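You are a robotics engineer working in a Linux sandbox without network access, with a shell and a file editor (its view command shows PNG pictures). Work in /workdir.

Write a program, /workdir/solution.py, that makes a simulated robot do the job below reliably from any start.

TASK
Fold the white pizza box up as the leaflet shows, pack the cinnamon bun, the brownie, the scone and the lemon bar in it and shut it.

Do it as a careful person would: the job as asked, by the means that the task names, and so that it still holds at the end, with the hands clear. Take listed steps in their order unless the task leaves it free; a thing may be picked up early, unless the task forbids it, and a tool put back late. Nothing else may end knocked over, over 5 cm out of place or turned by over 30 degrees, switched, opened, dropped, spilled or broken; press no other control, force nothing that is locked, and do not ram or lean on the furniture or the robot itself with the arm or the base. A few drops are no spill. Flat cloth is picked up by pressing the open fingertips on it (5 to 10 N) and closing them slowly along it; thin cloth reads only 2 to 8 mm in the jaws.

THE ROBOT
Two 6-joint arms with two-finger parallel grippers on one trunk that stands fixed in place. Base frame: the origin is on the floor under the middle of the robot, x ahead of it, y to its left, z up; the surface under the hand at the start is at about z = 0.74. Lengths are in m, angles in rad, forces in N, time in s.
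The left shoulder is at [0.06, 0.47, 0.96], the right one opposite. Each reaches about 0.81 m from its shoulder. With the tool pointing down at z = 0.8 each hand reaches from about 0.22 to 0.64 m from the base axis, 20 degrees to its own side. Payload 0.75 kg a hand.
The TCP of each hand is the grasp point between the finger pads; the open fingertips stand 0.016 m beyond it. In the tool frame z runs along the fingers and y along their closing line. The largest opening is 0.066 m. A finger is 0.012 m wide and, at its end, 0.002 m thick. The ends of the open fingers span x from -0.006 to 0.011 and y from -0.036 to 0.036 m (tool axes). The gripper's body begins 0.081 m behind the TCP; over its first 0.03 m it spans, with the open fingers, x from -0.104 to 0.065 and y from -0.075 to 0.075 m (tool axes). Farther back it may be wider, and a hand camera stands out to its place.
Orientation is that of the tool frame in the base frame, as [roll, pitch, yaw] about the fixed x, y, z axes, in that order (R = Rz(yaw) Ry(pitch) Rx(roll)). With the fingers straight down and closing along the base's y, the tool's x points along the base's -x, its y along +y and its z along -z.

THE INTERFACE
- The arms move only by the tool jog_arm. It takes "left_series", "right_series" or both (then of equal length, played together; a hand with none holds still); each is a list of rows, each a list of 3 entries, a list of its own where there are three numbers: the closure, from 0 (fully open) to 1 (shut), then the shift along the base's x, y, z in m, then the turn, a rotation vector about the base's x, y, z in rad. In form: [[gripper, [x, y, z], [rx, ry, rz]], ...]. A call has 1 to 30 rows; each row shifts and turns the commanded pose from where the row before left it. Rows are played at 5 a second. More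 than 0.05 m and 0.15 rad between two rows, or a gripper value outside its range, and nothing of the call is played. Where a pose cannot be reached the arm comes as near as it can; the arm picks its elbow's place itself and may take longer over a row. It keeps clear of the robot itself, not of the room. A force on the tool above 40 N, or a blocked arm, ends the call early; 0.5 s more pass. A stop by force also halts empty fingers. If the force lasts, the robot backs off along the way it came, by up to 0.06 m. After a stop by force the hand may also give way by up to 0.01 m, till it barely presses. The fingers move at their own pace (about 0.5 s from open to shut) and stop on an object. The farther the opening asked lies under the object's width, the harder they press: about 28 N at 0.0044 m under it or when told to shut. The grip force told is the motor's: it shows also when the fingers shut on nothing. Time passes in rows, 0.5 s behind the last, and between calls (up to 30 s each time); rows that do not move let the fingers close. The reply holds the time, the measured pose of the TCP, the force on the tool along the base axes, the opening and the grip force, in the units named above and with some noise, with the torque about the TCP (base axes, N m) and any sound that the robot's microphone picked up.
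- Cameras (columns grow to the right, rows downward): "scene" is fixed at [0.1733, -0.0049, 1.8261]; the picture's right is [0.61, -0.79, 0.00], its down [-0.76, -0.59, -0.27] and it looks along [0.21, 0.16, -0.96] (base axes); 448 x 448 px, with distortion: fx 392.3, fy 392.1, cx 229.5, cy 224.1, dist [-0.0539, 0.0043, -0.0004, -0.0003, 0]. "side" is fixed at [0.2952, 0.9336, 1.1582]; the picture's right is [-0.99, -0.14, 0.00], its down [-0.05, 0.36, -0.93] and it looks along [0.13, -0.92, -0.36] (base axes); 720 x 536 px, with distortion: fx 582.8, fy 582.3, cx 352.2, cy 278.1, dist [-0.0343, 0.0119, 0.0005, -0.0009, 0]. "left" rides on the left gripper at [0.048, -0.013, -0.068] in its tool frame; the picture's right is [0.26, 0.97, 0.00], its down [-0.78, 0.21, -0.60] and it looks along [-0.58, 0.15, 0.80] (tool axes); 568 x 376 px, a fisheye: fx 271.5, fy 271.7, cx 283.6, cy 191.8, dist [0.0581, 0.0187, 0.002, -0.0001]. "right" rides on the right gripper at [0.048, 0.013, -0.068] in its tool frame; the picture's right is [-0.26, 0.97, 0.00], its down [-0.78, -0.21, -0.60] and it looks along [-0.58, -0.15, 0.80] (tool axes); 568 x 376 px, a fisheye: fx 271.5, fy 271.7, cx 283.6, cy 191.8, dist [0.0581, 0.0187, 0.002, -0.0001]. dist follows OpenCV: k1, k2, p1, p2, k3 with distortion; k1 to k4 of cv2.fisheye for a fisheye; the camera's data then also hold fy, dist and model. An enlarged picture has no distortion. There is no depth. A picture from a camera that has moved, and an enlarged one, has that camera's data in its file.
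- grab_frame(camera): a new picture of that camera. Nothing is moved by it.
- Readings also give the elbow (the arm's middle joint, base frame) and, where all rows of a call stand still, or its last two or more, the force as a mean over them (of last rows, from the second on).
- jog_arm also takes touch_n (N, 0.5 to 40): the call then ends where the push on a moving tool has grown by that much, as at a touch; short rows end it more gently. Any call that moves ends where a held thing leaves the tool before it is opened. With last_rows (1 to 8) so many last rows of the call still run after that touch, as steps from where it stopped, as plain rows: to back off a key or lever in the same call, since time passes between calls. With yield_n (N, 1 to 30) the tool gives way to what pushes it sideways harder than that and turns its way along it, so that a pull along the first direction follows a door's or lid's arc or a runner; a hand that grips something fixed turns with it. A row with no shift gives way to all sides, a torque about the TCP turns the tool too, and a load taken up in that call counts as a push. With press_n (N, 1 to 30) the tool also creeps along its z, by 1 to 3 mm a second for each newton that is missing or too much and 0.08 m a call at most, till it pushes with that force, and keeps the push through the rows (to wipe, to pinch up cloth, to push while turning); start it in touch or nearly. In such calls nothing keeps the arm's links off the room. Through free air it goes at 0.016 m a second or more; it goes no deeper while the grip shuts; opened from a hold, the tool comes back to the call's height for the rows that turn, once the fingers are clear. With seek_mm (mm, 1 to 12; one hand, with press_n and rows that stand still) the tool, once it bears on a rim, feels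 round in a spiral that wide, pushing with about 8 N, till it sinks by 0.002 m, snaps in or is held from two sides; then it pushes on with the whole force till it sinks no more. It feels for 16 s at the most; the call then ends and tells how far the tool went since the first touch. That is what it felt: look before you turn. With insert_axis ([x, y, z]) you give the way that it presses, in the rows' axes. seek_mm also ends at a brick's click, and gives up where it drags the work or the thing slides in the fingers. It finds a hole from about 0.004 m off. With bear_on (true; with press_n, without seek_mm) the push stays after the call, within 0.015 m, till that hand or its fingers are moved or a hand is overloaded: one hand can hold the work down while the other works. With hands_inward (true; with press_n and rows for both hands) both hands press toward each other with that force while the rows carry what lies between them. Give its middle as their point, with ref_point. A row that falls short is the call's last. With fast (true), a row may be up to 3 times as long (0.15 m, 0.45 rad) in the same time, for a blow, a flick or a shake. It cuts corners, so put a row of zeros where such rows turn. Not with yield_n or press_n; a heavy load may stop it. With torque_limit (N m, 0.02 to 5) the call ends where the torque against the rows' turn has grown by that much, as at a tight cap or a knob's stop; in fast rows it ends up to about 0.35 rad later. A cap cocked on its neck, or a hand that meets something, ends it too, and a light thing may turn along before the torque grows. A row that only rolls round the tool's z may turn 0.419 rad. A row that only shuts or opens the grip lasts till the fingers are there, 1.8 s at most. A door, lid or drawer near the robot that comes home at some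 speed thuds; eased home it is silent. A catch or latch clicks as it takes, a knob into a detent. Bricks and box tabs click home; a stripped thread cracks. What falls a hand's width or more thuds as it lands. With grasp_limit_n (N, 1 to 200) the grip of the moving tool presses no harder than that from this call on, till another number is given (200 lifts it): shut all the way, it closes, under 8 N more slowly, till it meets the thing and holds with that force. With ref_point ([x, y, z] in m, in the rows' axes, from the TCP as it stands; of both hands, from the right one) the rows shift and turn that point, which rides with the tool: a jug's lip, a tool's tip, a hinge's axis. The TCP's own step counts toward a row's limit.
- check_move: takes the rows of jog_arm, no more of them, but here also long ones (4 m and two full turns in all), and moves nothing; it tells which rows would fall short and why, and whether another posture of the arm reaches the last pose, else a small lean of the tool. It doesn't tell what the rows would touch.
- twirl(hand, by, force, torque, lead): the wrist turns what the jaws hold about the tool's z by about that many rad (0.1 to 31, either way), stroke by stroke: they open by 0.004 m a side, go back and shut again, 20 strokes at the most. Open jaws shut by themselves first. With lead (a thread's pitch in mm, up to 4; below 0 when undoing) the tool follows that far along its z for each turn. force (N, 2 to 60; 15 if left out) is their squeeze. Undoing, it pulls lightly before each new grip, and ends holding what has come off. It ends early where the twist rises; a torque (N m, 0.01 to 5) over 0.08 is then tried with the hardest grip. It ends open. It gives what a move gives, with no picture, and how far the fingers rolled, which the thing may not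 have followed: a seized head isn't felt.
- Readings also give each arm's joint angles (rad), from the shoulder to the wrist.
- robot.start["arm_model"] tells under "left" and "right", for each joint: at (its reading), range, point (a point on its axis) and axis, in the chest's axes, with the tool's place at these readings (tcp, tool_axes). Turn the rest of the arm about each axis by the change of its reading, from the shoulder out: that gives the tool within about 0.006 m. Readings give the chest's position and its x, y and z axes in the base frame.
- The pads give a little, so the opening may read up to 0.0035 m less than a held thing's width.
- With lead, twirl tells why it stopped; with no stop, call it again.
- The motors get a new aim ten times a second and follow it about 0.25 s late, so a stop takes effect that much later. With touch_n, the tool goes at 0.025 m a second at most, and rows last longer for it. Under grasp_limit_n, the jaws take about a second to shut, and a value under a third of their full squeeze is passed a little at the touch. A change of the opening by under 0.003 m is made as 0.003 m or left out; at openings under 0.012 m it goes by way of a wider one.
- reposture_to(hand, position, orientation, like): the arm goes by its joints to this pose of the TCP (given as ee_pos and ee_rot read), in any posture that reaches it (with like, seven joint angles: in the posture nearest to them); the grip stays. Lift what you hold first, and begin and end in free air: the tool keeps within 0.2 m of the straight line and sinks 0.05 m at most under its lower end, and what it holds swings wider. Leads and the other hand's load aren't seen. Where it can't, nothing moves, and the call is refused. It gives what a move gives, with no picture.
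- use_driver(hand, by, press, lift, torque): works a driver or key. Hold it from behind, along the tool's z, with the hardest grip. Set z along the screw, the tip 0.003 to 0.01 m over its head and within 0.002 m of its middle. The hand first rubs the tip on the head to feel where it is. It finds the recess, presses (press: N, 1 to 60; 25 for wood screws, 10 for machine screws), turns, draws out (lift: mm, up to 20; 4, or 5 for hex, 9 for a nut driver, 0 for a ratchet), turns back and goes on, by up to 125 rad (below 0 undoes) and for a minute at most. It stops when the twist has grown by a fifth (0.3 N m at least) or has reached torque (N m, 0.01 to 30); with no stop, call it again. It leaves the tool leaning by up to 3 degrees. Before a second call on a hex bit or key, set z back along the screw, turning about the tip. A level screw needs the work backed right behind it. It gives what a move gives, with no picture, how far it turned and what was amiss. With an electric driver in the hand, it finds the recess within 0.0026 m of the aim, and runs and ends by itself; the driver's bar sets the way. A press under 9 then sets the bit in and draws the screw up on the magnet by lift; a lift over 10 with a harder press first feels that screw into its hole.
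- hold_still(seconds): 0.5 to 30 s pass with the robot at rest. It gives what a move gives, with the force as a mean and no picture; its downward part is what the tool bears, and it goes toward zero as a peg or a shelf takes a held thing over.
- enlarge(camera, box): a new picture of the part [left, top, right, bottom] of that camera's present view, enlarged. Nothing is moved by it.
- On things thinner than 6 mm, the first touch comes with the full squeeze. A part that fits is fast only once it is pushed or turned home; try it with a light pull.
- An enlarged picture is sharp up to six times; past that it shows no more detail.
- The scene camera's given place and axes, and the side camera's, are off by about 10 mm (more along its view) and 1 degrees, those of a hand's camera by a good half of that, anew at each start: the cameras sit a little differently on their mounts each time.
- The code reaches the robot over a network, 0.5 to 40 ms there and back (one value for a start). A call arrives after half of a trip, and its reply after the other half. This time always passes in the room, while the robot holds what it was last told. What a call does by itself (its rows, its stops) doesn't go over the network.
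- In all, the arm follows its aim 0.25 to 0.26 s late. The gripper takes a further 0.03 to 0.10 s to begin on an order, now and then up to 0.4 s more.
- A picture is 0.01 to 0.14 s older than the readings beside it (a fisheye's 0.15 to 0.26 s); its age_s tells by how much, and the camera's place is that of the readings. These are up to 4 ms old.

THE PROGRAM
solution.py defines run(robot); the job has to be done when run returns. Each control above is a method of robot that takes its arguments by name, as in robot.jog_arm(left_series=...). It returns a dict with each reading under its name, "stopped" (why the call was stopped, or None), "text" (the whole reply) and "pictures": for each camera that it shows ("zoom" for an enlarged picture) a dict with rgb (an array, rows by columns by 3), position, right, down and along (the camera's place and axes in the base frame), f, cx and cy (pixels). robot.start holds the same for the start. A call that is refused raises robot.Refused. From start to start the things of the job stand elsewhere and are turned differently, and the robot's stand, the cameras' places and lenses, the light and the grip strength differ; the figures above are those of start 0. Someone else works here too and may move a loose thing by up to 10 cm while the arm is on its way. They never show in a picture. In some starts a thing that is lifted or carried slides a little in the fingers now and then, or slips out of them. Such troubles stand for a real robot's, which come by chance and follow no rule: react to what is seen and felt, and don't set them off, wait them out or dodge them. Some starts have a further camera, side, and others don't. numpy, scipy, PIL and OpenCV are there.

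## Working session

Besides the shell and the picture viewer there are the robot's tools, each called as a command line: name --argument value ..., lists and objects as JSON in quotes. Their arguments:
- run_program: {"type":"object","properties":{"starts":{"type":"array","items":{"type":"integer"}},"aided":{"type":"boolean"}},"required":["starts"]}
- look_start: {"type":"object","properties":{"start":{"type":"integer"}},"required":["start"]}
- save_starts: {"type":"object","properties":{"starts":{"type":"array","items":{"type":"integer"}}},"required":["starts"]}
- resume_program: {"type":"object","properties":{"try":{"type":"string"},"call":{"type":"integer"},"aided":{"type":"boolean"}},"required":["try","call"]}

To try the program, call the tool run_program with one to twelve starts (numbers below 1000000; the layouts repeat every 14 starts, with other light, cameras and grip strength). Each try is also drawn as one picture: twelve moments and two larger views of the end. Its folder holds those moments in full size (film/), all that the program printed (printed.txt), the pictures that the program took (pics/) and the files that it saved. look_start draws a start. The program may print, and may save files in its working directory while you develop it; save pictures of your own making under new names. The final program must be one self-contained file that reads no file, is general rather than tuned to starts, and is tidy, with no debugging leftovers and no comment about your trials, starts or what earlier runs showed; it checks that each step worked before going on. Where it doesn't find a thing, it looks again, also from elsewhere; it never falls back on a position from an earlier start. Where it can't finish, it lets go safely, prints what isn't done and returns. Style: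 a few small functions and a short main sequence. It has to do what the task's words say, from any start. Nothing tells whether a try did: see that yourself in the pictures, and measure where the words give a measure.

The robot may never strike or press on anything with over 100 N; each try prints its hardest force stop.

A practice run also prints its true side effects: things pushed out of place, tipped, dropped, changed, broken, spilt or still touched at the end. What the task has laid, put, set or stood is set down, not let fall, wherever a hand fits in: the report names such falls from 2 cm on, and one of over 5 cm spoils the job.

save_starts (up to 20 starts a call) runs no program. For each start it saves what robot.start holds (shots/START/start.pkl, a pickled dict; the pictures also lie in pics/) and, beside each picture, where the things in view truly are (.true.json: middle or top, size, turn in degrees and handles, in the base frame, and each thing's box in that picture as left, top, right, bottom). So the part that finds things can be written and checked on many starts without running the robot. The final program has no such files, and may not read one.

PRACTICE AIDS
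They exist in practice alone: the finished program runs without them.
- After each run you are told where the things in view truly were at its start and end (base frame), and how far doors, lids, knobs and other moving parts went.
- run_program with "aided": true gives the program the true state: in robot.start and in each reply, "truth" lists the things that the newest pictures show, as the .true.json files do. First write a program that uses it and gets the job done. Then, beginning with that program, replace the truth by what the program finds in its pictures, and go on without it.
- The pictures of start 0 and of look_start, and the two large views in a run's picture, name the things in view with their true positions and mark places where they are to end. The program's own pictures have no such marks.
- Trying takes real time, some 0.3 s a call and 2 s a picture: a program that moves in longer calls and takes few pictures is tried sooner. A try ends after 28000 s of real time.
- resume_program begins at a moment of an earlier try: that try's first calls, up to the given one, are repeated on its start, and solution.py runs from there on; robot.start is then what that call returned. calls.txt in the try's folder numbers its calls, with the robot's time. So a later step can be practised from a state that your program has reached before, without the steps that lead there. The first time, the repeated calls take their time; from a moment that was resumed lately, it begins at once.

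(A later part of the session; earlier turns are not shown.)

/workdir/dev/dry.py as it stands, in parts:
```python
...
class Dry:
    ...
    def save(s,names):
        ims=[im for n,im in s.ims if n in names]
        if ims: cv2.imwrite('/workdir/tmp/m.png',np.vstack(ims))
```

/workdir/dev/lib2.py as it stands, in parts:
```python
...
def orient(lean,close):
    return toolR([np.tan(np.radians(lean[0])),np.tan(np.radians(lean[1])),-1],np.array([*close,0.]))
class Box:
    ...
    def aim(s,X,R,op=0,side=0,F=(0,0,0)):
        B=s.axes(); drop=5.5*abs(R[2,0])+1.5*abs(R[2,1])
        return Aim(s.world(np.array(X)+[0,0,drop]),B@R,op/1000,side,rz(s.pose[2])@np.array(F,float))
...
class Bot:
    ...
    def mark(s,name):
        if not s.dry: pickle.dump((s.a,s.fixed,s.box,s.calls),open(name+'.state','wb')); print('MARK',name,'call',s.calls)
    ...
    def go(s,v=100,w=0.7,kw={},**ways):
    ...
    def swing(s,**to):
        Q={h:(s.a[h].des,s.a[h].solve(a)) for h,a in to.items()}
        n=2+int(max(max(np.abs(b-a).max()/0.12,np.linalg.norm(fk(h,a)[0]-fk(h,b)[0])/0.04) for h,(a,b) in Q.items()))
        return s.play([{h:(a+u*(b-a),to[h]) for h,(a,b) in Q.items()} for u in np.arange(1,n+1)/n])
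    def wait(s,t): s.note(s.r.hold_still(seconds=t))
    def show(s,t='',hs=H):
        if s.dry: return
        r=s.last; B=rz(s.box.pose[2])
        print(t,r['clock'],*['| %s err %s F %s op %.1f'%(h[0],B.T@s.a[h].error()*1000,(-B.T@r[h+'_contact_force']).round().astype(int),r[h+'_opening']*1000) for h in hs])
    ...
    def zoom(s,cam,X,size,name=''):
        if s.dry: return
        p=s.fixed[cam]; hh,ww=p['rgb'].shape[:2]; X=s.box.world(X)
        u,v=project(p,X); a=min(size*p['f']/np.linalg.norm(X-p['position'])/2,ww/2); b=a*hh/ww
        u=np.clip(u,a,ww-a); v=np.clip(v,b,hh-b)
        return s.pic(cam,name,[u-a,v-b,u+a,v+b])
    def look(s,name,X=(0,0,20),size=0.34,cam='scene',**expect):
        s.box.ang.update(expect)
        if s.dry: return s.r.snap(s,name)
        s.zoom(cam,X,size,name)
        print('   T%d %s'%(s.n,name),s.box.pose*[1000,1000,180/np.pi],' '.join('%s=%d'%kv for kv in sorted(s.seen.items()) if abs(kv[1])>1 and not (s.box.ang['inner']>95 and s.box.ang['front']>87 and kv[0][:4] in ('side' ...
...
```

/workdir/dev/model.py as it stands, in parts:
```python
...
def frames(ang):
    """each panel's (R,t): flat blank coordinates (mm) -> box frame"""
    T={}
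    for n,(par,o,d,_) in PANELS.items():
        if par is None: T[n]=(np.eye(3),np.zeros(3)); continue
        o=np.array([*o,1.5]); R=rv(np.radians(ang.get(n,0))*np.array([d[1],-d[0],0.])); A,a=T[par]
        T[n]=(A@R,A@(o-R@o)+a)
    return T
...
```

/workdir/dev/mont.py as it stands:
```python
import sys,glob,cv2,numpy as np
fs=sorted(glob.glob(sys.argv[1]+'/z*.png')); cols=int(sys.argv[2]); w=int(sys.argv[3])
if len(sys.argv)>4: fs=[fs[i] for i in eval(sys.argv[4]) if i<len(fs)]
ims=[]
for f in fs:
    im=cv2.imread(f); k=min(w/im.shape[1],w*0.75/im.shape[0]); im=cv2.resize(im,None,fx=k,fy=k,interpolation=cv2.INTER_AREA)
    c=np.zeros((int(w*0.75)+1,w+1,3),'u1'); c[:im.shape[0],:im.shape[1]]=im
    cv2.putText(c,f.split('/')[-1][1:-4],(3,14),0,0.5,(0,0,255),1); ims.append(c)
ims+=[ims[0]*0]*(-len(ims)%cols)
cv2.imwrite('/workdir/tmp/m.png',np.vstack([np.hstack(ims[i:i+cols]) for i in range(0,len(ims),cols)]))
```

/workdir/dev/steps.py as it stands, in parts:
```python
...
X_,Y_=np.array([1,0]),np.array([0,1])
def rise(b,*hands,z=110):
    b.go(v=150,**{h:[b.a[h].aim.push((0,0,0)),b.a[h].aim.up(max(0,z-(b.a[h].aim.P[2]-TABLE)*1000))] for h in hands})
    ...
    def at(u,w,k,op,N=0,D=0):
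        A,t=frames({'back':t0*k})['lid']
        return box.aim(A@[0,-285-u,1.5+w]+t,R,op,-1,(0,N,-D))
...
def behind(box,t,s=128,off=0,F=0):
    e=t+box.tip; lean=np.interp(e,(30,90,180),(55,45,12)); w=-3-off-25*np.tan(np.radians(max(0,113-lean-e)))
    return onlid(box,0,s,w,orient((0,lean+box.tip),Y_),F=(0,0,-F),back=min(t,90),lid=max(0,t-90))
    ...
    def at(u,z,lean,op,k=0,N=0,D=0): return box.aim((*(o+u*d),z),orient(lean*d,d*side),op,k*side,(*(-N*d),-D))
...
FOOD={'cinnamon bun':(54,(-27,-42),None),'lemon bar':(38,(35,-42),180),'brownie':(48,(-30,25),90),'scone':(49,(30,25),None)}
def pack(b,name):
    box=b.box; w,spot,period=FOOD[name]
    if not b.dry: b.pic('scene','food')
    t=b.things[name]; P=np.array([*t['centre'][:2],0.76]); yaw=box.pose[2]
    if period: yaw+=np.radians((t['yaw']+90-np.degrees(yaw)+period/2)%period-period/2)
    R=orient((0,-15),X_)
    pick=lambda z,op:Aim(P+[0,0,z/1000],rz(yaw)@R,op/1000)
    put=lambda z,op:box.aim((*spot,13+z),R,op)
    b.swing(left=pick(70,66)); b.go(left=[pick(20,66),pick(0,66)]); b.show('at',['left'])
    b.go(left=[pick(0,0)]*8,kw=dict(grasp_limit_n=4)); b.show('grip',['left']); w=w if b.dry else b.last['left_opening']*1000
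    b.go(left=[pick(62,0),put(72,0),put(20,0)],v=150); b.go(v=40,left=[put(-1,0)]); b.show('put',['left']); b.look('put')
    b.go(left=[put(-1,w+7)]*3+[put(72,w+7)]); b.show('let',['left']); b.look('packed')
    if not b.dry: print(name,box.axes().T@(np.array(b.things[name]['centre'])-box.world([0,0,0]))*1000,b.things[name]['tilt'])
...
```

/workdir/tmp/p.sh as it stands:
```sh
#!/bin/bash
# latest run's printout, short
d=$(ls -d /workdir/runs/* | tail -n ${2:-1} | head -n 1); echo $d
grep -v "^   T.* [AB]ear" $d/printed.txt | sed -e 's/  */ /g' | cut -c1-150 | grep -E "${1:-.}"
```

resume_program --try "052_start1" --call 181 --aided true

```text
start 1: the program ran to its end; ended at 508 s after 109 calls; force stops 0; side effects: bun box flap is still touched; cinnamon bun was dropped, not set down; cinnamon bun was let fall 8 cm into its place; picture: runs/053_start1/film.png
truly, at the start (base frame, m): white pizza box middle [0.39, 0.006, 0.741], turned 180.0 degrees; cinnamon bun middle [0.442, 0.301, 0.762], turned 17.0 degrees; white pizza box inside top [0.39, 0.004, 0.743], turned 180.0 degrees; brownie middle [0.356, 0.277, 0.761], turned 23.0 degrees; scone middle [0.328, 0.365, 0.763], turned 37.0 degrees; lemon bar middle [0.414, 0.39, 0.76], turned 102.0 degrees; white pizza box right side middle [0.287, 0.006, 0.741], turned to -0.0 degrees (shut 90.0, open 0.0); white pizza box right back ear middle [0.287, -0.101, 0.741], turned to 0.0 degrees (shut 90.0, open 0.0); white pizza box right front ear middle [0.288, 0.114, 0.741], turned to -0.0 degrees (shut 90.0, open 0.0); white pizza box back wall middle [0.389, -0.101, 0.741], turned to -0.0 degrees (shut 90.0, open 0.0); white pizza box front wall middle [0.39, 0.113, 0.741],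 turned to -0.0 degrees (shut 90.0, open 0.0); white pizza box wall top middle [0.39, 0.142, 0.741], turned to -0.0 degrees (shut 90.0, open 0.0); white pizza box right lid wing middle [0.298, -0.206, 0.741], turned to 0.0 degrees (shut 90.0, open 0.0); white pizza box left side middle [0.492, 0.006, 0.741], turned to -0.0 degrees (shut 90.0, open 0.0); white pizza box inner wall middle [0.39, 0.171, 0.741], turned to 0.0 degrees (shut 90.0, open 0.0); white pizza box lid middle [0.389, -0.203, 0.741], turned to 0.0 degrees (shut 90.0, open 0.0)
truly, at the end (base frame, m): white pizza box middle [0.385, 0.025, 0.741], turned -179.0 degrees; cinnamon bun middle [0.364, -0.024, 0.755], turned 16.0 degrees; white pizza box inside top [0.385, 0.023, 0.743], turned -179.0 degrees; brownie middle [0.354, 0.047, 0.754], turned 1.0 degrees; scone middle [0.413, 0.048, 0.757], turned 46.0 degrees; lemon bar middle [0.417, -0.019, 0.753], turned 91.0 degrees; white pizza box lid flap middle [0.384, 0.082, 0.888], turned to -4.7 degrees (shut 90.0, open 0.0); white pizza box lid middle [0.386, 0.002, 0.834], turned to 64.0 degrees (shut 90.0, open 0.0); white pizza box wall top middle [0.384, 0.103, 0.793], turned to 86.5 degrees (shut 90.0, open 0.0); white pizza box left lid wing middle [0.457, 0.016, 0.819], turned to 91.1 degrees (shut 90.0, open 0.0); white pizza box right lid wing middle [0.313, 0.014, 0.819], turned to 87.3 degrees (shut 90.0, open 0.0); white pizza box inner wall middle [0.384, 0.099, 0.768], turned to 92.7 degrees (shut 90.0, open 0.0); white pizza box front wall middle [0.384, 0.107, 0.767], turned to 89.4 degrees (shut 90.0, open 0.0); white pizza box right front ear middle [0.337, 0.102, 0.767], turned to 89.6 degrees (shut 90.0, open 0.0); white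 pizza box back wall middle [0.386, -0.06, 0.767], turned to 83.2 degrees (shut 90.0, open 0.0); white pizza box left back ear middle [0.435, -0.053, 0.767], turned to 89.1 degrees (shut 90.0, open 0.0)
truly, parts that move: white pizza box right side turns from 90 (shut) to 0 (open) degrees: -0 at the start, -0 to 89.4 on the way, 89.4 at the end; white pizza box right back ear turns from 90 (shut) to 0 (open) degrees: 0 at the start, 0 to 92.2 on the way, 89.4 at the end; white pizza box right front ear turns from 90 (shut) to 0 (open) degrees: -0 at the start, -0 to 90.9 on the way, 89.6 at the end; white pizza box back wall turns from 90 (shut) to 0 (open) degrees: -0 at the start, -0 to 90.6 on the way, 83.2 at the end; white pizza box front wall turns from 90 (shut) to 0 (open) degrees: -0 at the start, -0 to 90.6 on the way, 89.4 at the end; white pizza box wall top turns from 90 (shut) to 0 (open) degrees: -0 at the start, -0 to 86.5 on the way, 86.5 at the end; white pizza box right lid wing turns from 90 (shut) to 0 (open) degrees: 0 at the start, 0 to 147.2 on the way, 87.3 at the end; white pizza box left side turns from 90 (shut) to 0 (open) degrees: -0 at the start, -0 to 89.4 on the way, 89.4 at the end
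[-1.4  1.6 -0.6] F [-1  0 -2] op 66.0
grip 426.7 | l err [-2.   1.  -0.9] F [ 0 -1 -4] op 42.4
put 431.1 | l err [0.  0.7 1.4] F [-1  0 -3] op 42.4
   T21 put [385.3  23.    0.3] back=38 flap=54 ~lid=5 
let 433.4 | l err [ 1.2 -0.6  2.4] F [ 0 -1  3] op 49.4
   T22 packed [383.9  24.1   1. ] back=38 flap=54 ~lid=5 
brownie [-31.5  22.4  14. ] 0
at 437.6 | l err [-5.   1.3 -2.6] F [ 1  0 -2] op 66.0
grip 442.0 | l err [-6.   1.2 -2.7] F [ 0  0 -2] op 40.6
put 446.8 | l err [-2.5  0.7 -1.1] F [ 0  0 -2] op 40.3
   T24 put [383.9  24.1   1. ] back=38 flap=54 ~lid=5 
let 449.4 | l err [-0.8 -1.   1.5] F [ 0 -1  4] op 47.3
   T25 packed [383.9  24.1   1. ] back=38 flap=54 ~lid=5 
scone [27.5 22.4 17. ] 0
MARK packed call 258
rim 459.8 | l err [-3.8  2.9 -0.2] F [  2  -2 -17] op 49.9 | r err [ 1.  -1.7  2. ] F [ 4  1 -2] op 0.0
   T26 rim [383.8  23.7   1.1] flap=54 lid=5 wingF=92 wingN=85 ~back=37 
l30 463.3 | l err [-3.7  2.8 -0. ] F [  2  -1 -17] op 50.2 | r err [ 5.  -6.6 -0.6] F [ 4  6 -1] op 0.0
   T27 l30 [383.7  24.    1.2] back=90 lid=21 wingF=92 wingN=85 
MARK l30 call 264
l56 465.1 | l err [-3.6  2.6  0.1] F [  2  -2 -16] op 50.2 | r err [ 6.6 -6.8 -0.1] F [ 4  7 -3] op 0.0
   T28 l56 [383.6  24.3   1.1] back=90 flap=54 lid=48 wingF=92 wingN=85 
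MARK l56 call 267
l68 468.2 | l err [-0.9  0.3 -0.1] F [ 4 -4 -1] op 50.4 | r err [ 5.1 -6.2 -0.9] F [ 2  6 -2] op 0.0
   T30 l68 [383.7  24.2   1.2] back=90 flap=54 lid=64 wingF=92 
MARK l68 call 271
in 470.1 | l err [-2.5  5.3 -3.8] F [-1 -9 -6] op 50.4 | r err [ 4.7 -6.6  0.5] F [ -2   2 -14] op 0.0
   T32 in [383.6  24.5   1.2] back=90 flap=78 lid=61 wingF=92 
l82 471.5 | l err [-2.   4.1 -3.4] F [-1 -6 -3] op 50.4 | r err [ 6.1 -9.3 10.2] F [ 12  20 -23] op 0.0
   T34 l82 [384.   24.1   1.3] back=90 earFb=92 earNb=92 flap=88 lid=65 wingF=92 
MARK l82 call 277
   T36 out [385.   25.2   0.7] back=89 flap=-11 lid=85 wingF=92 wingN=87 
home 480.4 | l err [-2.8  2.6 -0.4] F [  1  -2 -19] op 50.2 | r err [ 0.6 -2.4 -2.1] F [ 4  6 -1] op 0.0
   T37 home [385.1  25.2   0.9] back=87 earFb=89 earNb=89 earNf=89 flap=-39 front=89 inner=92 lid=93 rim=86 wingF=91 
   T38 one [385.   25.2   0.7] earNf=89 flap=-39 front=89 inner=92 lid=93 rim=86 sideF=89 sideN=89 wingF=91 wingN=87 ~back=87 
   T39 shut [385.2  24.9   0.9] back=83 earFb=89 earNf=89 flap=-4 front=89 inner=92 lid=65 rim=86 wingF=91 wingN=87 
   T40 shut [385.2  24.8   0.9] back=83 earFb=89 earNf=89 flap=-4 front=89 inner=92 lid=64 rim=86 wingF=91 wingN=87
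```

```bash
cd /workdir; tmp/p.sh | head -48; ls runs/053_start1/z*; python3 dev/mont.py runs/053_start1 4 420 "[13,14,24,27,29,30,31,32,33,34,35,40]"
```

```text
/workdir/runs/053_start1
 T1 bywingF [406.6 -67.4 -1.9] flap=54 wingF=59 ~back=2 
held 325.5 | l err [-0.3 2.4 -2.4] F [ -2 2 -10] op 8.3 | r err [ 1.8 -2.6 1.9] F [-6 -2 0] op 1.8
twist 327.5 | l err [-0.2 1.9 -2.3] F [-2 1 -9] op 8.3 | r err [-1.5 -2.5 -1.7] F [ -4 -1 -12] op 1.8
 T2 twwingF [404.7 -68.1 -2.9] flap=54 wingF=131 
open 329.9 | l err [-1. 1.7 -2.3] F [ -1 0 -10] op 8.3 | r err [-4.2 -2. -5.2] F [ 0 3 -5] op 26.5
 T3 opwingF [402.5 -68.4 -4. ] flap=54 wingF=148 
crimp 335.5 | l err [-1.2 2. -2.6] F [ -1 1 -10] op 8.6 | r err [-1.1 -1.9 -2.5] F [ 0 3 -5] op 29.9
 T4 crimpwingF [400.8 -68.9 -4.9] flap=54 wingF=159 wingN=59 
 T5 squarewingF [400.7 -68.8 -5. ] flap=54 wingF=92 
MARK wF call 194
 T6 bywingN [400.8 -68.8 -4.8] flap=54 wingN=59 
held 343.2 | l err [-2.6 1.4 -2.7] F [ 0 0 -11] op 8.6 | r err [0.3 0.1 1.2] F [4 3 0] op 1.8
twist 345.1 | l err [-2.4 1. -2.7] F [ -1 0 -11] op 8.3 | r err [ 3.3 -1. -0.1] F [ 7 3 -3] op 1.8
 T7 twwingN [401. -69.1 -4.1] flap=54 lid=-1 wingF=92 wingN=129 
open 347.5 | l err [-2.6 1.4 -2.7] F [ -1 0 -11] op 8.3 | r err [-0.8 -2.5 0.3] F [-1 -3 -2] op 26.5
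 T8 opwingN [402.9 -68.7 -2.9] flap=54 wingF=92 wingN=123 
crimp 353.6 | l err [-1.7 2.1 -2.7] F [ 0 0 -11] op 8.3 | r err [-0.9 -2. 0.9] F [-1 -2 -1] op 30.7
 T9 crimpwingN [404.1 -68.2 -2. ] flap=54 wingF=92 wingN=147 
 T10 squarewingN [405.2 -67.9 -1.2] flap=54 wingN=85 ~back=2 
MARK wN call 207
 T11 behind [404.1 -64.8 -1.2] flap=54 wingF=92 wingN=85 ~back=1 tip 11
 T12 dragged [390.3 21.3 0.1] back=38 flap=54 ~lid=5 
 T13 stands [390.3 22.2 0.1] back=38 flap=54 ~lid=5 
MARK stands call 222
at 389.0 | l err [-2.5 1.1 -2.4] F [-1 1 -2] op 66.0
grip 393.3 | l err [-2.7 1.4 -2.9] F [-1 0 -4] op 42.4
put 398.3 | l err [-4.4 0.7 -0. ] F [-1 2 -1] op 42.4
 T15 put [390.3 22.2 0.2] back=38 wingN=85 ~lid=1 
let 400.7 | l err [-0.9 -0.2 2.1] F [1 0 4] op 49.4
 T16 packed [385.3 22.9 0.5] back=38 lid=5 wingN=85 
cinnamon bun [-24.6 -44.8 93. ] 1
at 405.2 | l err [-1.7 -0.8 -1.5] F [-1 0 -2] op 66.0
grip 409.9 | l err [-2.8 -0.4 -3. ] F [-1 1 -2] op 37.2
put 415.3 | l err [-4.2 1. -2.7] F [ 5 -6 -3] op 37.2
 T18 put [385.2 23. 0.2] back=38 wingF=92 ~lid=1 
let 417.8 | l err [-1. -0.4 1.7] F [0 0 4] op 43.9
 T19 packed [385.3 23. 0.3] back=38 lid=5 wingF=92 
lemon bar [ 31.5 -43.2 13. ] 0
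at 422.5 | l err [-1.4 1.6 -0.6] F [-1 0 -2] op 66.0
grip 426.7 | l err [-2. 1. -0.9] F [ 0 -1 -4] op 42.4
put 431.1 | l err [0. 0.7 1.4] F [-1 0 -3] op 42.4
 T21 put [385.3 23. 0.3] back=38 flap=54 ~lid=5 
let 433.4 | l err [ 1.2 -0.6 2.4] F [ 0 -1 3] op 49.4
 T22 packed [383.9 24.1 1. ] back=38 flap=54 ~lid=5 
brownie [-31.5 22.4 14. ] 0
at 437.6 | l err [-5. 1.3 -2.6] F [ 1 0 -2] op 66.0
grip 442.0 | l err [-6. 1.2 -2.7] F [ 0 0 -2] op 40.6
runs/053_start1/z001_bywingFsc.png
runs/053_start1/z002_twwingFsc.png
runs/053_start1/z003_opwingFsc.png
runs/053_start1/z004_crimpwingFsc.png
runs/053_start1/z005_squarewingFsc.png
runs/053_start1/z006_bywingNsc.png
runs/053_start1/z007_twwingNsc.png
runs/053_start1/z008_opwingNsc.png
runs/053_start1/z009_crimpwingNsc.png
runs/053_start1/z010_squarewingNsc.png
runs/053_start1/z011_behindsc.png
runs/053_start1/z012_draggedsc.png
runs/053_start1/z013_standssc.png
runs/053_start1/z014_foodsc.png
runs/053_start1/z015_putsc.png
runs/053_start1/z016_packedsc.png
runs/053_start1/z017_foodsc.png
runs/053_start1/z018_putsc.png
runs/053_start1/z019_packedsc.png
runs/053_start1/z020_foodsc.png
runs/053_start1/z021_putsc.png
runs/053_start1/z022_packedsc.png
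runs/053_start1/z023_foodsc.png
runs/053_start1/z024_putsc.png
runs/053_start1/z025_packedsc.png
runs/053_start1/z026_rimsc.png
runs/053_start1/z027_l30sc.png
runs/053_start1/z028_l56sc.png
runs/053_start1/z029_l56si.png
runs/053_start1/z030_l68sc.png
runs/053_start1/z031_l68si.png
runs/053_start1/z032_insc.png
runs/053_start1/z033_insi.png
runs/053_start1/z034_l82sc.png
runs/053_start1/z035_l82si.png
runs/053_start1/z036_outsc.png
runs/053_start1/z037_homesc.png
runs/053_start1/z038_onesc.png
runs/053_start1/z039_shutsc.png
runs/053_start1/z040_shutsc.png
runs/053_start1/z041_shutsi.png
```

View /workdir/tmp/m.png

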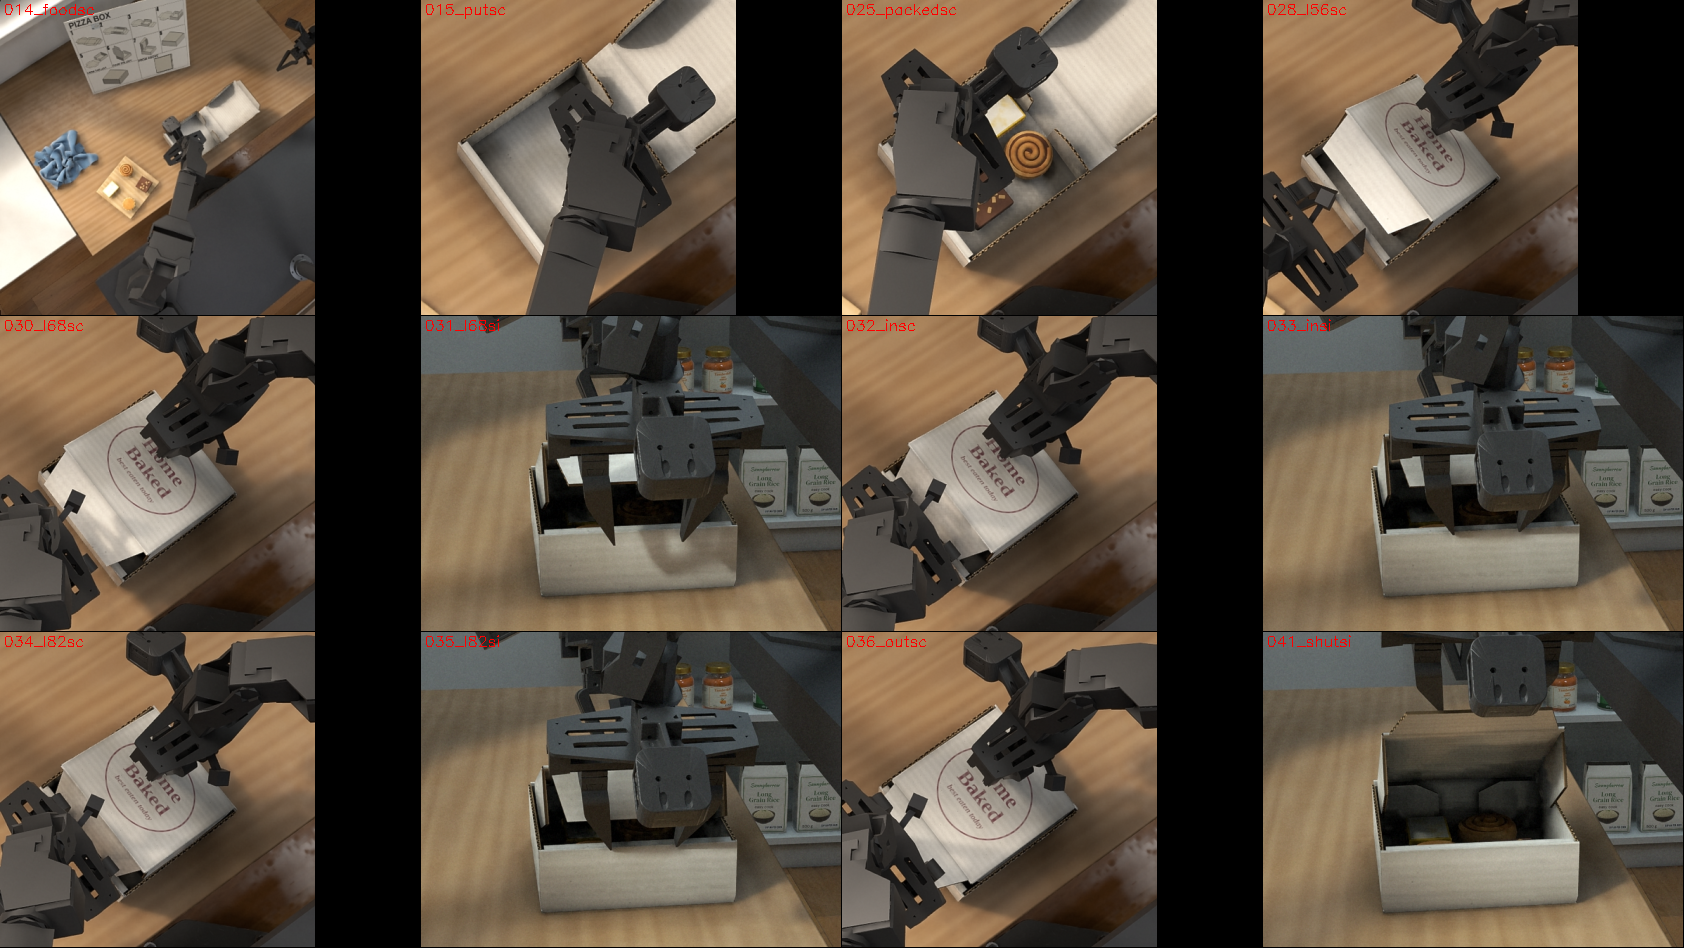

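```bash
cd /workdir; cat >> dev/steps.py <<'E'
def rimtip(b,Y,z,lean,F=(0,0)): return b.box.aim((0,Y,z),orient((0,-lean),Y_),0,0,(0,*F))
def shut(b):
    box=b.box; at=lambda t,F=0,s=65:behind(box,t,s,F=F); t0=box.ang['back']+0.7*box.ang['lid']
    b.swing(left=rimtip(b,74,90,50),right=behind(box,t0,200,35))
    b.go(left=[rimtip(b,74,57,50),rimtip(b,74,52,50,(0,-8))],right=[behind(box,t0,128,25)],kw=dict(grasp_limit_n=200)); b.show('rim'); b.look('rim',(0,0,70),0.45)
    b.go(v=120,right=[at(t,0,128) for t in np.linspace(t0,85,4)]+[at(95,0,100),at(103,1,75),at(110,1),at(120,2)]); b.show('l30'); b.mark('l30')
    b.go(v=40,right=[at(t,3) for t in (128,136,144,151)]); b.show('l56'); b.look('l56',(0,0,70),0.35,lid=56); b.mark('l56')
    b.go(left=[rimtip(b,78,60,50),rimtip(b,120,65,45),rimtip(b,120,115,35)]); b.go(v=40,right=[at(158,4)]); b.show('l64'); b.look('l64',(0,0,70),0.35,lid=64); b.zoom('side',(0,0,70),0.35,'l64'); b.mark('l64')
    tuck(b)
def tuck(b):
    box=b.box; l0=box.ang['lid']; f0=box.ang['flap']; at=lambda l,F=0,s=65:behind(box,158+l-l0,s,F=F)
    def onflap(l,f,N=0,off=0):
        A,t=frames({'back':90,'lid':l,'flap':f})['flap']; P=A@[0,-285-31,-2-off]+t
        return rimtip(b,P[1],P[2],32,(-N,0))
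    b.go(v=60,left=[onflap(l0,f0,0,15),onflap(l0,f0)])
    b.go(v=30,left=[onflap(l0,70,2),onflap(l0,85,4),onflap(l0,98,6)],right=[at(l0,4),at(l0,5),at(l0,5)]); b.show('in'); b.look('in',(0,0,70),0.35,flap=97); b.zoom('side',(0,0,70),0.35,'in')
    b.go(v=25,left=[onflap(72,102,6),onflap(78,103,6)],right=[at(72,5),at(78,5)]); b.show('l78'); b.look('l78',(0,0,70),0.35,lid=78,flap=103); b.zoom('side',(0,0,70),0.35,'l78'); b.mark('l78')
    b.go(v=25,left=[rimtip(b,72,54,32,(-3,0)),rimtip(b,80,58,32)],right=[at(81,7),at(83,7)]); b.show('l83'); b.look('l83',(0,0,70),0.35,lid=83,flap=95)
    b.go(v=60,left=[rimtip(b,95,65,32),rimtip(b,90,100,32),rimtip(b,58,95,32),rimtip(b,58,70,32,(0,-2)),rimtip(b,58,53,32,(0,-10))],right=[at(83,6)]*4+[at(88,2)]); b.wait(4); b.show('home'); b.look('home',(0,0,70),0.35,lid=90); b.mark('home')
    rise(b,'right',z=200); b.wait(3); b.look('one',(0,0,70),0.35); b.go(left=[rimtip(b,58,60,32),rimtip(b,130,150,32)]); b.look('shut',(0,0,70),0.35); b.wait(20); b.look('shut',(0,0,70),0.35); b.zoom('side',(0,0,70),0.35,'shut')
E
sed -i "s/; w=w if b.dry else b.last\['left_opening'\]\*1000//" dev/steps.py
cat > tmp/d4.py <<'E'
import sys; sys.path.append('/workdir/dev')
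from steps import *
from dry import Dry
d=Dry(); b=Bot(d,'/workdir/runs/053_start1/packed.state')
shut(b)
d.save(sys.argv[1:])
E
python3 tmp/d4.py l56 l64 in l78 2>&1 | cut -c1-200
cat > solution.py <<'E'
import sys; sys.path.append('/workdir/dev')
from steps import *
def run(robot):
    b=Bot(robot,'/workdir/runs/053_start1/packed.state')
    shut(b)
E
```

```text
rim      xmax 512   3s  | l el1.34 p0.76 r0.6..0.9 r el2.13 p0.91 r-0.8..-0.7 | l:0:f+/inner,0:f+/rim,0:f-/inner,1:f-/rim,2:f+/front,5:f-/front r:
l56      xmax 507   8s  | l el1.94 p0.76 r0.7..0.7 r el1.34 p0.66 r-0.8..0.7 | l:0:f+/inner,0:f+/rim,0:f-/inner,1:f-/rim,2:f+/front,5:f-/front r:0:d405/flap,0:house/flap,0:rail/flap,0:rail/lid
l64      xmax 507  10s  | l el1.92 p0.74 r0.1..0.7 r el1.28 p0.83 r0.7..0.7 | l: r:0:rail/flap,0:rail/lid,3:d405/flap,4:d405/lid,4:house/flap,7:house/lid
in       xmax 507  12s  | l el1.78 p0.72 r-0.1..0.0 r el1.28 p0.87 r0.7..0.7 | l: r:0:fish/flap,0:rail/flap,0:rail/lid,2:f+/flap,4:d405/flap,4:d405/lid,5:f-/flap,7:house/flap,7:house/lid
l78      xmax 507  14s 26:rail/rail | l el1.78 p0.65 r-0.1..0.0 r el1.17 p0.88 r0.7..0.8 | l:1:f+/rim,2:f+/inner,3:f-/inner,4:f-/rim,6:f+/front r:0:f+/flap,0:f-/lid,0:fish/flap,0:rail/flap,0:rail/lid,
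l83      xmax 507  15s 25:rail/rail | l el1.80 p0.66 r0.0..0.0 r el1.13 p0.98 r0.8..0.8 | l:4:f+/rim,4:f-/rim,5:f+/front,6:f+/inner,6:f-/front,6:f-/inner r:0:f+/flap,0:f-/lid,0:fish/flap,0:rail/flap,0
home     xmax 507  21s 9:rail/rail | l el1.74 p0.65 r-0.2..0.0 r el1.11 p0.99 r0.8..0.8 | l:8:f+/inner,8:f+/rim r:0:f+/flap,0:f-/lid,0:fish/flap,0:fish/lid,0:rail/flap,0:rail/lid,1:f+/lid
one      xmax 507  26s 9:rail/rail | l el1.76 p0.65 r-0.0..-0.0 r el0.83 p1.01 r0.8..0.9 | l:8:f+/inner,8:f+/rim r:
shut     xmax 507  27s  | l el1.76 p0.66 r-0.1..-0.0 r el0.83 p1.40 r0.9..0.9 | l: r:
shut     xmax 507  47s  | | l: r:
```

```bash
cd /workdir; python3 - <<'E'
s=open('dev/steps.py').read()
i=s.rindex('def shut(b)')
t=s[i:].replace("0.35,lid=56)","0.35,back=90,lid=56)").replace("rimtip(b,58,95,32),rimtip(b,58,70,32,(0,-2)),rimtip(b,58,53,32,(0,-10))","rimtip(b,60,95,40),rimtip(b,60,70,40,(0,-2)),rimtip(b,60,53,40,(0,-10))").replace("rimtip(b,58,60,32),rimtip(b,130,150,32)","rimtip(b,60,62,40),rimtip(b,170,150,32)")
open('dev/steps.py','w').write(s[:i]+t)
E
python3 tmp/d4.py 2>&1 | cut -c1-200
```

```text
rim      xmax 512   3s  | l el1.34 p0.76 r0.6..0.9 r el2.13 p0.91 r-0.8..-0.7 | l:0:f+/inner,0:f+/rim,0:f-/inner,1:f-/rim,2:f+/front,5:f-/front r:
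l56      xmax 507   8s  | l el1.94 p0.76 r0.7..0.7 r el1.34 p0.66 r-0.8..0.7 | l:0:f+/inner,0:f+/rim,0:f-/inner,1:f-/rim,2:f+/front,5:f-/front r:0:f+/lid,0:f-/lid
l64      xmax 507  10s  | l el1.92 p0.74 r0.1..0.7 r el1.28 p0.83 r0.7..0.7 | l: r:0:f+/lid,0:f-/lid
in       xmax 507  12s  | l el1.78 p0.72 r-0.1..0.0 r el1.28 p0.87 r0.7..0.7 | l:1:f-/flap,2:f+/flap r:0:f+/lid,0:f-/lid
l78      xmax 507  14s 26:rail/rail | l el1.78 p0.65 r-0.1..0.0 r el1.17 p0.88 r0.7..0.8 | l:1:f+/rim,1:f-/flap,2:f+/flap,2:f+/inner,3:f-/inner,4:f-/rim,6:f+/front,6:f-/lid r:0:f+/lid,0:f-/lid
l83      xmax 507  15s 25:rail/rail | l el1.80 p0.66 r0.0..0.0 r el1.13 p0.98 r0.8..0.8 | l:4:f+/rim,4:f-/rim,5:f+/front,6:f+/inner,6:f-/front,6:f-/inner,7:f-/flap r:0:f+/lid,0:f-/lid
home     xmax 507  21s 28:rail/rail | l el1.83 p0.65 r-0.1..0.3 r el1.11 p0.99 r0.8..0.8 | l:0:f+/lid,0:f-/lid,5:f+/flap,5:f+/rim,6:f+/inner r:0:f+/lid,0:f-/lid
one      xmax 507  26s 28:rail/rail | l el1.84 p0.65 r0.3..0.3 r el0.83 p1.01 r0.8..0.9 | l:0:f+/lid,0:f-/lid,5:f+/flap,5:f+/rim,6:f+/inner r:
shut     xmax 507  28s  | l el1.84 p0.66 r0.0..0.3 r el0.83 p1.40 r0.9..0.9 | l: r:
shut     xmax 507  48s  | | l: r:
```

resume_program --try "053_start1" --call 258 --aided true

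```text
start 1: the program ran to its end; ended at 508 s after 31 calls; force stops 0; side effects: bun box flap is still touched; cinnamon bun was dropped, not set down; scone was dropped, not set down; cinnamon bun was let fall 8 cm into its place; scone was let fall 6 cm into its place; picture: runs/054_start1/film.png
truly, at the start (base frame, m): white pizza box middle [0.39, 0.006, 0.741], turned 180.0 degrees; cinnamon bun middle [0.442, 0.301, 0.762], turned 17.0 degrees; white pizza box inside top [0.39, 0.004, 0.743], turned 180.0 degrees; brownie middle [0.356, 0.277, 0.761], turned 23.0 degrees; scone middle [0.328, 0.365, 0.763], turned 37.0 degrees; lemon bar middle [0.414, 0.39, 0.76], turned 102.0 degrees; white pizza box right side middle [0.287, 0.006, 0.741], turned to -0.0 degrees (shut 90.0, open 0.0); white pizza box right back ear middle [0.287, -0.101, 0.741], turned to 0.0 degrees (shut 90.0, open 0.0); white pizza box right front ear middle [0.288, 0.114, 0.741], turned to -0.0 degrees (shut 90.0, open 0.0); white pizza box back wall middle [0.389, -0.101, 0.741], turned to -0.0 degrees (shut 90.0, open 0.0); white pizza box front wall middle [0.39, 0.113, 0.741], turned to -0.0 degrees (shut 90.0, open 0.0); white pizza box wall top middle [0.39, 0.142, 0.741], turned to -0.0 degrees (shut 90.0, open 0.0); white pizza box right lid wing middle [0.298, -0.206, 0.741], turned to 0.0 degrees (shut 90.0, open 0.0); white pizza box left side middle [0.492, 0.006, 0.741], turned to -0.0 degrees (shut 90.0, open 0.0); white pizza box inner wall middle [0.39, 0.171, 0.741], turned to 0.0 degrees (shut 90.0, open 0.0); white pizza box lid middle [0.389, -0.203, 0.741], turned to 0.0 degrees (shut 90.0, open 0.0)
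truly, at the end (base frame, m): white pizza box middle [0.381, 0.004, 0.741], turned -180.0 degrees; cinnamon bun middle [0.359, -0.044, 0.755], turned 15.0 degrees; white pizza box inside top [0.381, 0.002, 0.743], turned -180.0 degrees; brownie middle [0.351, 0.029, 0.754], turned 0.0 degrees; scone middle [0.426, 0.053, 0.756], turned 165.0 degrees; lemon bar middle [0.413, -0.039, 0.753], turned 90.0 degrees; white pizza box lid flap middle [0.381, -0.013, 0.939], turned to -13.0 degrees (shut 90.0, open 0.0); white pizza box lid middle [0.381, -0.059, 0.853], turned to 55.9 degrees (shut 90.0, open 0.0); white pizza box left lid wing middle [0.453, -0.041, 0.846], turned to 91.1 degrees (shut 90.0, open 0.0); white pizza box right lid wing middle [0.308, -0.041, 0.846], turned to 85.3 degrees (shut 90.0, open 0.0); white pizza box wall top middle [0.381, 0.082, 0.792], turned to 91.3 degrees (shut 90.0, open 0.0); white pizza box front wall middle [0.381, 0.086, 0.767], turned to 89.4 degrees (shut 90.0, open 0.0); white pizza box inner wall middle [0.381, 0.079, 0.767], turned to 87.9 degrees (shut 90.0, open 0.0); white pizza box right front ear middle [0.334, 0.082, 0.767], turned to 89.6 degrees (shut 90.0, open 0.0); white pizza box left back ear middle [0.43, -0.075, 0.767], turned to 88.2 degrees (shut 90.0, open 0.0); white pizza box left side middle [0.458, 0.004, 0.767], turned to 89.3 degrees (shut 90.0, open 0.0)
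truly, parts that move: white pizza box right side turns from 90 (shut) to 0 (open) degrees: -0 at the start, -0 to 89.3 on the way, 89.3 at the end; white pizza box right back ear turns from 90 (shut) to 0 (open) degrees: 0 at the start, 0 to 90.1 on the way, 89.3 at the end; white pizza box right front ear turns from 90 (shut) to 0 (open) degrees: -0 at the start, -0 to 90.9 on the way, 89.6 at the end; white pizza box back wall turns from 90 (shut) to 0 (open) degrees: -0 at the start, -0 to 90.5 on the way, 87.4 at the end; white pizza box front wall turns from 90 (shut) to 0 (open) degrees: -0 at the start, -0 to 90.6 on the way, 89.4 at the end; white pizza box wall top turns from 90 (shut) to 0 (open) degrees: -0 at the start, -0 to 91.3 on the way, 91.3 at the end; white pizza box right lid wing turns from 90 (shut) to 0 (open) degrees: 0 at the start, 0 to 147.2 on the way, 85.3 at the end; white pizza box left side turns from 90 (shut) to 0 (open) degrees: -0 at the start, -0 to 89.3 on the way, 89.3 at the end
  >> 451.6 stopped in row 6 (left hand): the held thing left the tool; the commanded pose is now the measured one
rim 456.9 | l err [-2.9  2.1  2.2] F [  3  -4 -21] op 0.0 | r err [ 0.5 -2.2 -2.6] F [ 4  1 -3] op 0.0
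   T1 rim [382.9  24.3   1.3] flap=54 lid=5 wingF=92 wingN=85 ~back=37 
l30 460.4 | l err [-1.7  2.3  2.8] F [  4  -4 -21] op 0.0 | r err [ 4.3 -6.3 -4.8] F [ 5  6 -2] op 0.0
MARK l30 call 263
l56 462.5 | l err [-1.7  2.3  2.8] F [  3  -4 -21] op 0.0 | r err [ 4.2 -4.7 -4.9] F [ 3  7 -2] op 0.0
   T2 l56 [382.9  24.5   1.4] back=90 flap=54 lid=60 wingF=92 wingN=86 
MARK l56 call 265
l64 465.6 | l err [-0.1  1.6 -2.5] F [0 0 4] op 0.0 | r err [ 4.2 -4.6 -5.7] F [ 3  5 -3] op 0.0
   T3 l64 [383.   24.7   1.2] back=90 flap=54 lid=69 wingF=92 wingN=87 
MARK l64 call 269
in 468.9 | l err [-0.7  0.2 -1.6] F [  4 -10  -2] op 0.0 | r err [  0.7  -7.2 -11.2] F [-1  2 -4] op 0.0
   T5 in [382.7  23.4   1.2] back=86 flap=72 lid=80 wingF=92 
l78 470.7 | l err [-1.9 -4.4  5.8] F [  1  -7 -12] op 0.0 | r err [ 1.8 -6.2 -9.9] F [ 4  8 -4] op 0.0
   T7 l78 [382.9  11.    1.9] back=87 flap=44 lid=87 wingF=92 wingN=87 
MARK l78 call 276
l83 472.4 | l err [-2.6  2.9 -3.2] F [-4  4  3] op 0.0 | r err [-0.6 -2.4 -6.2] F [ 4  5 -6] op 0.0
   T9 l83 [382.9   3.3   0.7] back=87 flap=35 lid=88 wingF=92 wingN=87 
home 479.8 | l err [-1.9  1.8  0.9] F [  3  -4 -21] op 0.0 | r err [-0.  -0.6 -3.7] F [3 5 0] op 0.0
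   T10 home [380.2  -1.2   0.1] back=87 earFb=89 earNf=89 flap=-25 front=89 inner=89 lid=92 rim=90 sideF=89 wingF=91 
MARK home call 281
   T11 one [380.1  -1.    0. ] earNf=89 flap=-25 front=89 inner=87 lid=92 rim=91 sideF=89 sideN=89 wingF=91 wingN=87 ~back=87 
   T12 shut [381.  -2.  -0.] earFb=88 earNf=89 flap=-13 front=89 inner=87 lid=57 rim=91 sideF=89 wingF=91 wingN=85 ~back=65 
   T13 shut [381.2   4.    0.1] earFb=88 earNf=89 flap=-13 front=89 inner=87 lid=55 rim=91 sideF=89 wingF=91 wingN=85 ~back=65
```

```bash
cd /workdir; cat >> dev/steps.py <<'E'
def rimtip(b,Y,z,lean,F=(0,0)): return b.box.aim((0,Y,z),orient((0,-lean),-X_),50,0,(0,*F))
def shut(b):
    box=b.box; at=lambda t,F=0,s=75:behind(box,t,s,F=F); t0=box.ang['back']+0.7*box.ang['lid']
    b.swing(left=rimtip(b,75,90,45),right=behind(box,t0,200,35))
    b.go(left=[rimtip(b,75,57,45),rimtip(b,75,53,45,(0,-6))],right=[behind(box,t0,128,25)],kw=dict(grasp_limit_n=200)); b.show('rim'); b.look('rim',(0,0,70),0.45)
    b.go(v=120,right=[at(t,0,128) for t in np.linspace(t0,85,4)]+[at(95,0,100),at(103,1,80),at(110,1),at(120,2)]); b.show('l30'); b.mark('l30')
    b.go(v=40,right=[at(t,2.5) for t in (128,136,144,150)]); b.show('l56'); b.look('l56',(0,0,70),0.35,back=90,lid=56); b.mark('l56')
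    b.go(left=[rimtip(b,78,60,45),rimtip(b,115,65,40),rimtip(b,112,88,18)]); b.go(v=40,right=[at(157,2.5)]); b.show('l64'); b.look('l64',(0,0,70),0.35,lid=64); b.zoom('side',(0,0,70),0.35,'l64'); b.mark('l64')
    tuck(b)
def tuck(b):
    box=b.box; l0=box.ang['lid']; f0=box.ang['flap']; at=lambda l,F=0,s=75:behind(box,157+l-l0,s,F=F)
    def edge(l,f,N=0,off=0):
        A,t=frames({'back':90,'lid':l,'flap':f})['flap']; P=A@[0,-325.8,0]+t
        return rimtip(b,P[1]+5+off,P[2]-13,18,(-N,0))
    b.go(v=60,left=[edge(l0,f0,0,8),edge(l0,f0)])
    b.go(v=30,left=[edge(l0,70,1),edge(l0,85,3),edge(l0,100,4.5)],right=[at(l0,3),at(l0,3.5),at(l0,4)]); b.show('in'); b.look('in',(0,0,70),0.35,flap=97); b.zoom('side',(0,0,70),0.35,'in')
    b.go(v=25,left=[rimtip(b,73,54,20,(-4.5,0))],right=[at(69,4)]); b.show('l69'); b.look('l69',(0,0,70),0.35,lid=69,flap=101); b.mark('l69')
    b.go(v=15,left=[rimtip(b,74,54,24,(-4.5,0))],right=[at(75,8),at(81,10)]); b.show('l81'); b.look('l81',(0,0,70),0.35,lid=81,flap=100); b.zoom('side',(0,0,70),0.35,'l81'); b.mark('l81')
    b.go(v=60,left=[rimtip(b,95,62,26),rimtip(b,92,100,35)],right=[at(81,5)]);  b.look('off',(0,0,70),0.35)
    b.go(v=60,left=[rimtip(b,60,95,40),rimtip(b,60,70,40,(0,-2)),rimtip(b,60,53,40,(0,-7))],right=[at(81,5)]*2+[at(88,2)]); b.wait(4); b.show('home'); b.look('home',(0,0,70),0.35,lid=90); b.mark('home')
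    rise(b,'right',z=200); b.wait(3); b.look('one',(0,0,70),0.35); b.go(left=[rimtip(b,60,62,40),rimtip(b,190,170,32)]); b.look('shut',(0,0,70),0.35); b.wait(20); b.look('shut',(0,0,70),0.35); b.zoom('side',(0,0,70),0.35,'shut')
E
python3 tmp/d4.py 2>&1 | cut -c1-200
cat > solution.py <<'E'
import sys; sys.path.append('/workdir/dev')
from steps import *
def run(robot):
    b=Bot(robot,'/workdir/runs/053_start1/stands.state')
    for n in FOOD: pack(b,n)
    b.mark('packed')
    shut(b)
E
```

```text
rim      xmax 512   5s  | l el1.31 p0.70 r-1.1..0.8 r el2.13 p0.91 r-0.8..-0.7 | l:0:f+/rim,0:f-/rim,1:f+/front,1:f+/inner,1:f-/front,1:f-/inner,6:f+/earNf,6:f-/earFf r:
l56      xmax 507   9s  | l el1.93 p0.70 r-1.0..-1.0 r el1.30 p0.67 r-0.8..0.7 | l:0:f+/rim,0:f-/rim,1:f+/front,1:f+/inner,1:f-/front,1:f-/inner,6:f+/earNf,6:f-/earFf r:0:f+/lid,0:f-/lid
l64      xmax 507  11s  | l el1.78 p0.69 r-2.0..-1.0 r el1.24 p0.85 r0.7..0.7 | l: r:0:f+/lid,0:f-/lid
in       xmax 507  13s 26:fish/rail | l el1.67 p0.81 r-2.1..-2.0 r el1.24 p0.89 r0.7..0.7 | l:0:f+/flap,0:f-/flap r:0:f+/lid,0:f-/lid
l69      xmax 507  13s 25:fish/rail | l el1.68 p0.75 r-2.0..-2.0 r el1.20 p0.90 r0.7..0.8 | l:0:f+/flap,0:f+/rim,0:f-/flap,0:f-/rim,1:f+/inner,1:f-/inner,2:f+/front,2:f-/front,7:f+/earNf,8:f-/earFf r:
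l81      xmax 507  14s 15:fish/rail | l el1.72 p0.70 r-2.0..-1.9 r el1.09 p0.94 r0.8..0.8 | l:0:f+/flap,0:f+/rim,0:f-/flap,0:f-/rim,1:f+/front,1:f+/inner,1:f-/front,1:f-/inner,2:f+/lid,2:f-/lid,7:f+/e
off      xmax 507  16s  | l el1.79 p0.69 r-1.8..-1.5 r el1.09 p1.00 r0.8..0.8 | l: r:0:f+/lid,0:f-/lid
home     xmax 507  21s 16:fish/rail | l el1.85 p0.65 r-1.5..-1.2 r el1.04 p1.00 r0.8..0.9 | l:0:f+/lid,0:f-/lid,2:f+/flap,2:f-/flap,3:f+/inner,3:f+/rim,3:f-/inner,3:f-/rim,7:f+/front,7:f-/front r:0:f+
one      xmax 507  25s  | l el1.86 p0.65 r-1.2..-1.2 r el0.75 p1.04 r0.9..0.9 | l:0:f+/lid,0:f-/lid,2:f+/flap,2:f-/flap,3:f+/inner,3:f+/rim,3:f-/inner,3:f-/rim,7:f+/front,7:f-/front r:
shut     xmax 507  28s  | l el1.86 p0.65 r-1.6..-1.3 r el0.75 p1.44 r0.9..0.9 | l: r:
shut     xmax 507  48s  | | l: r:
```

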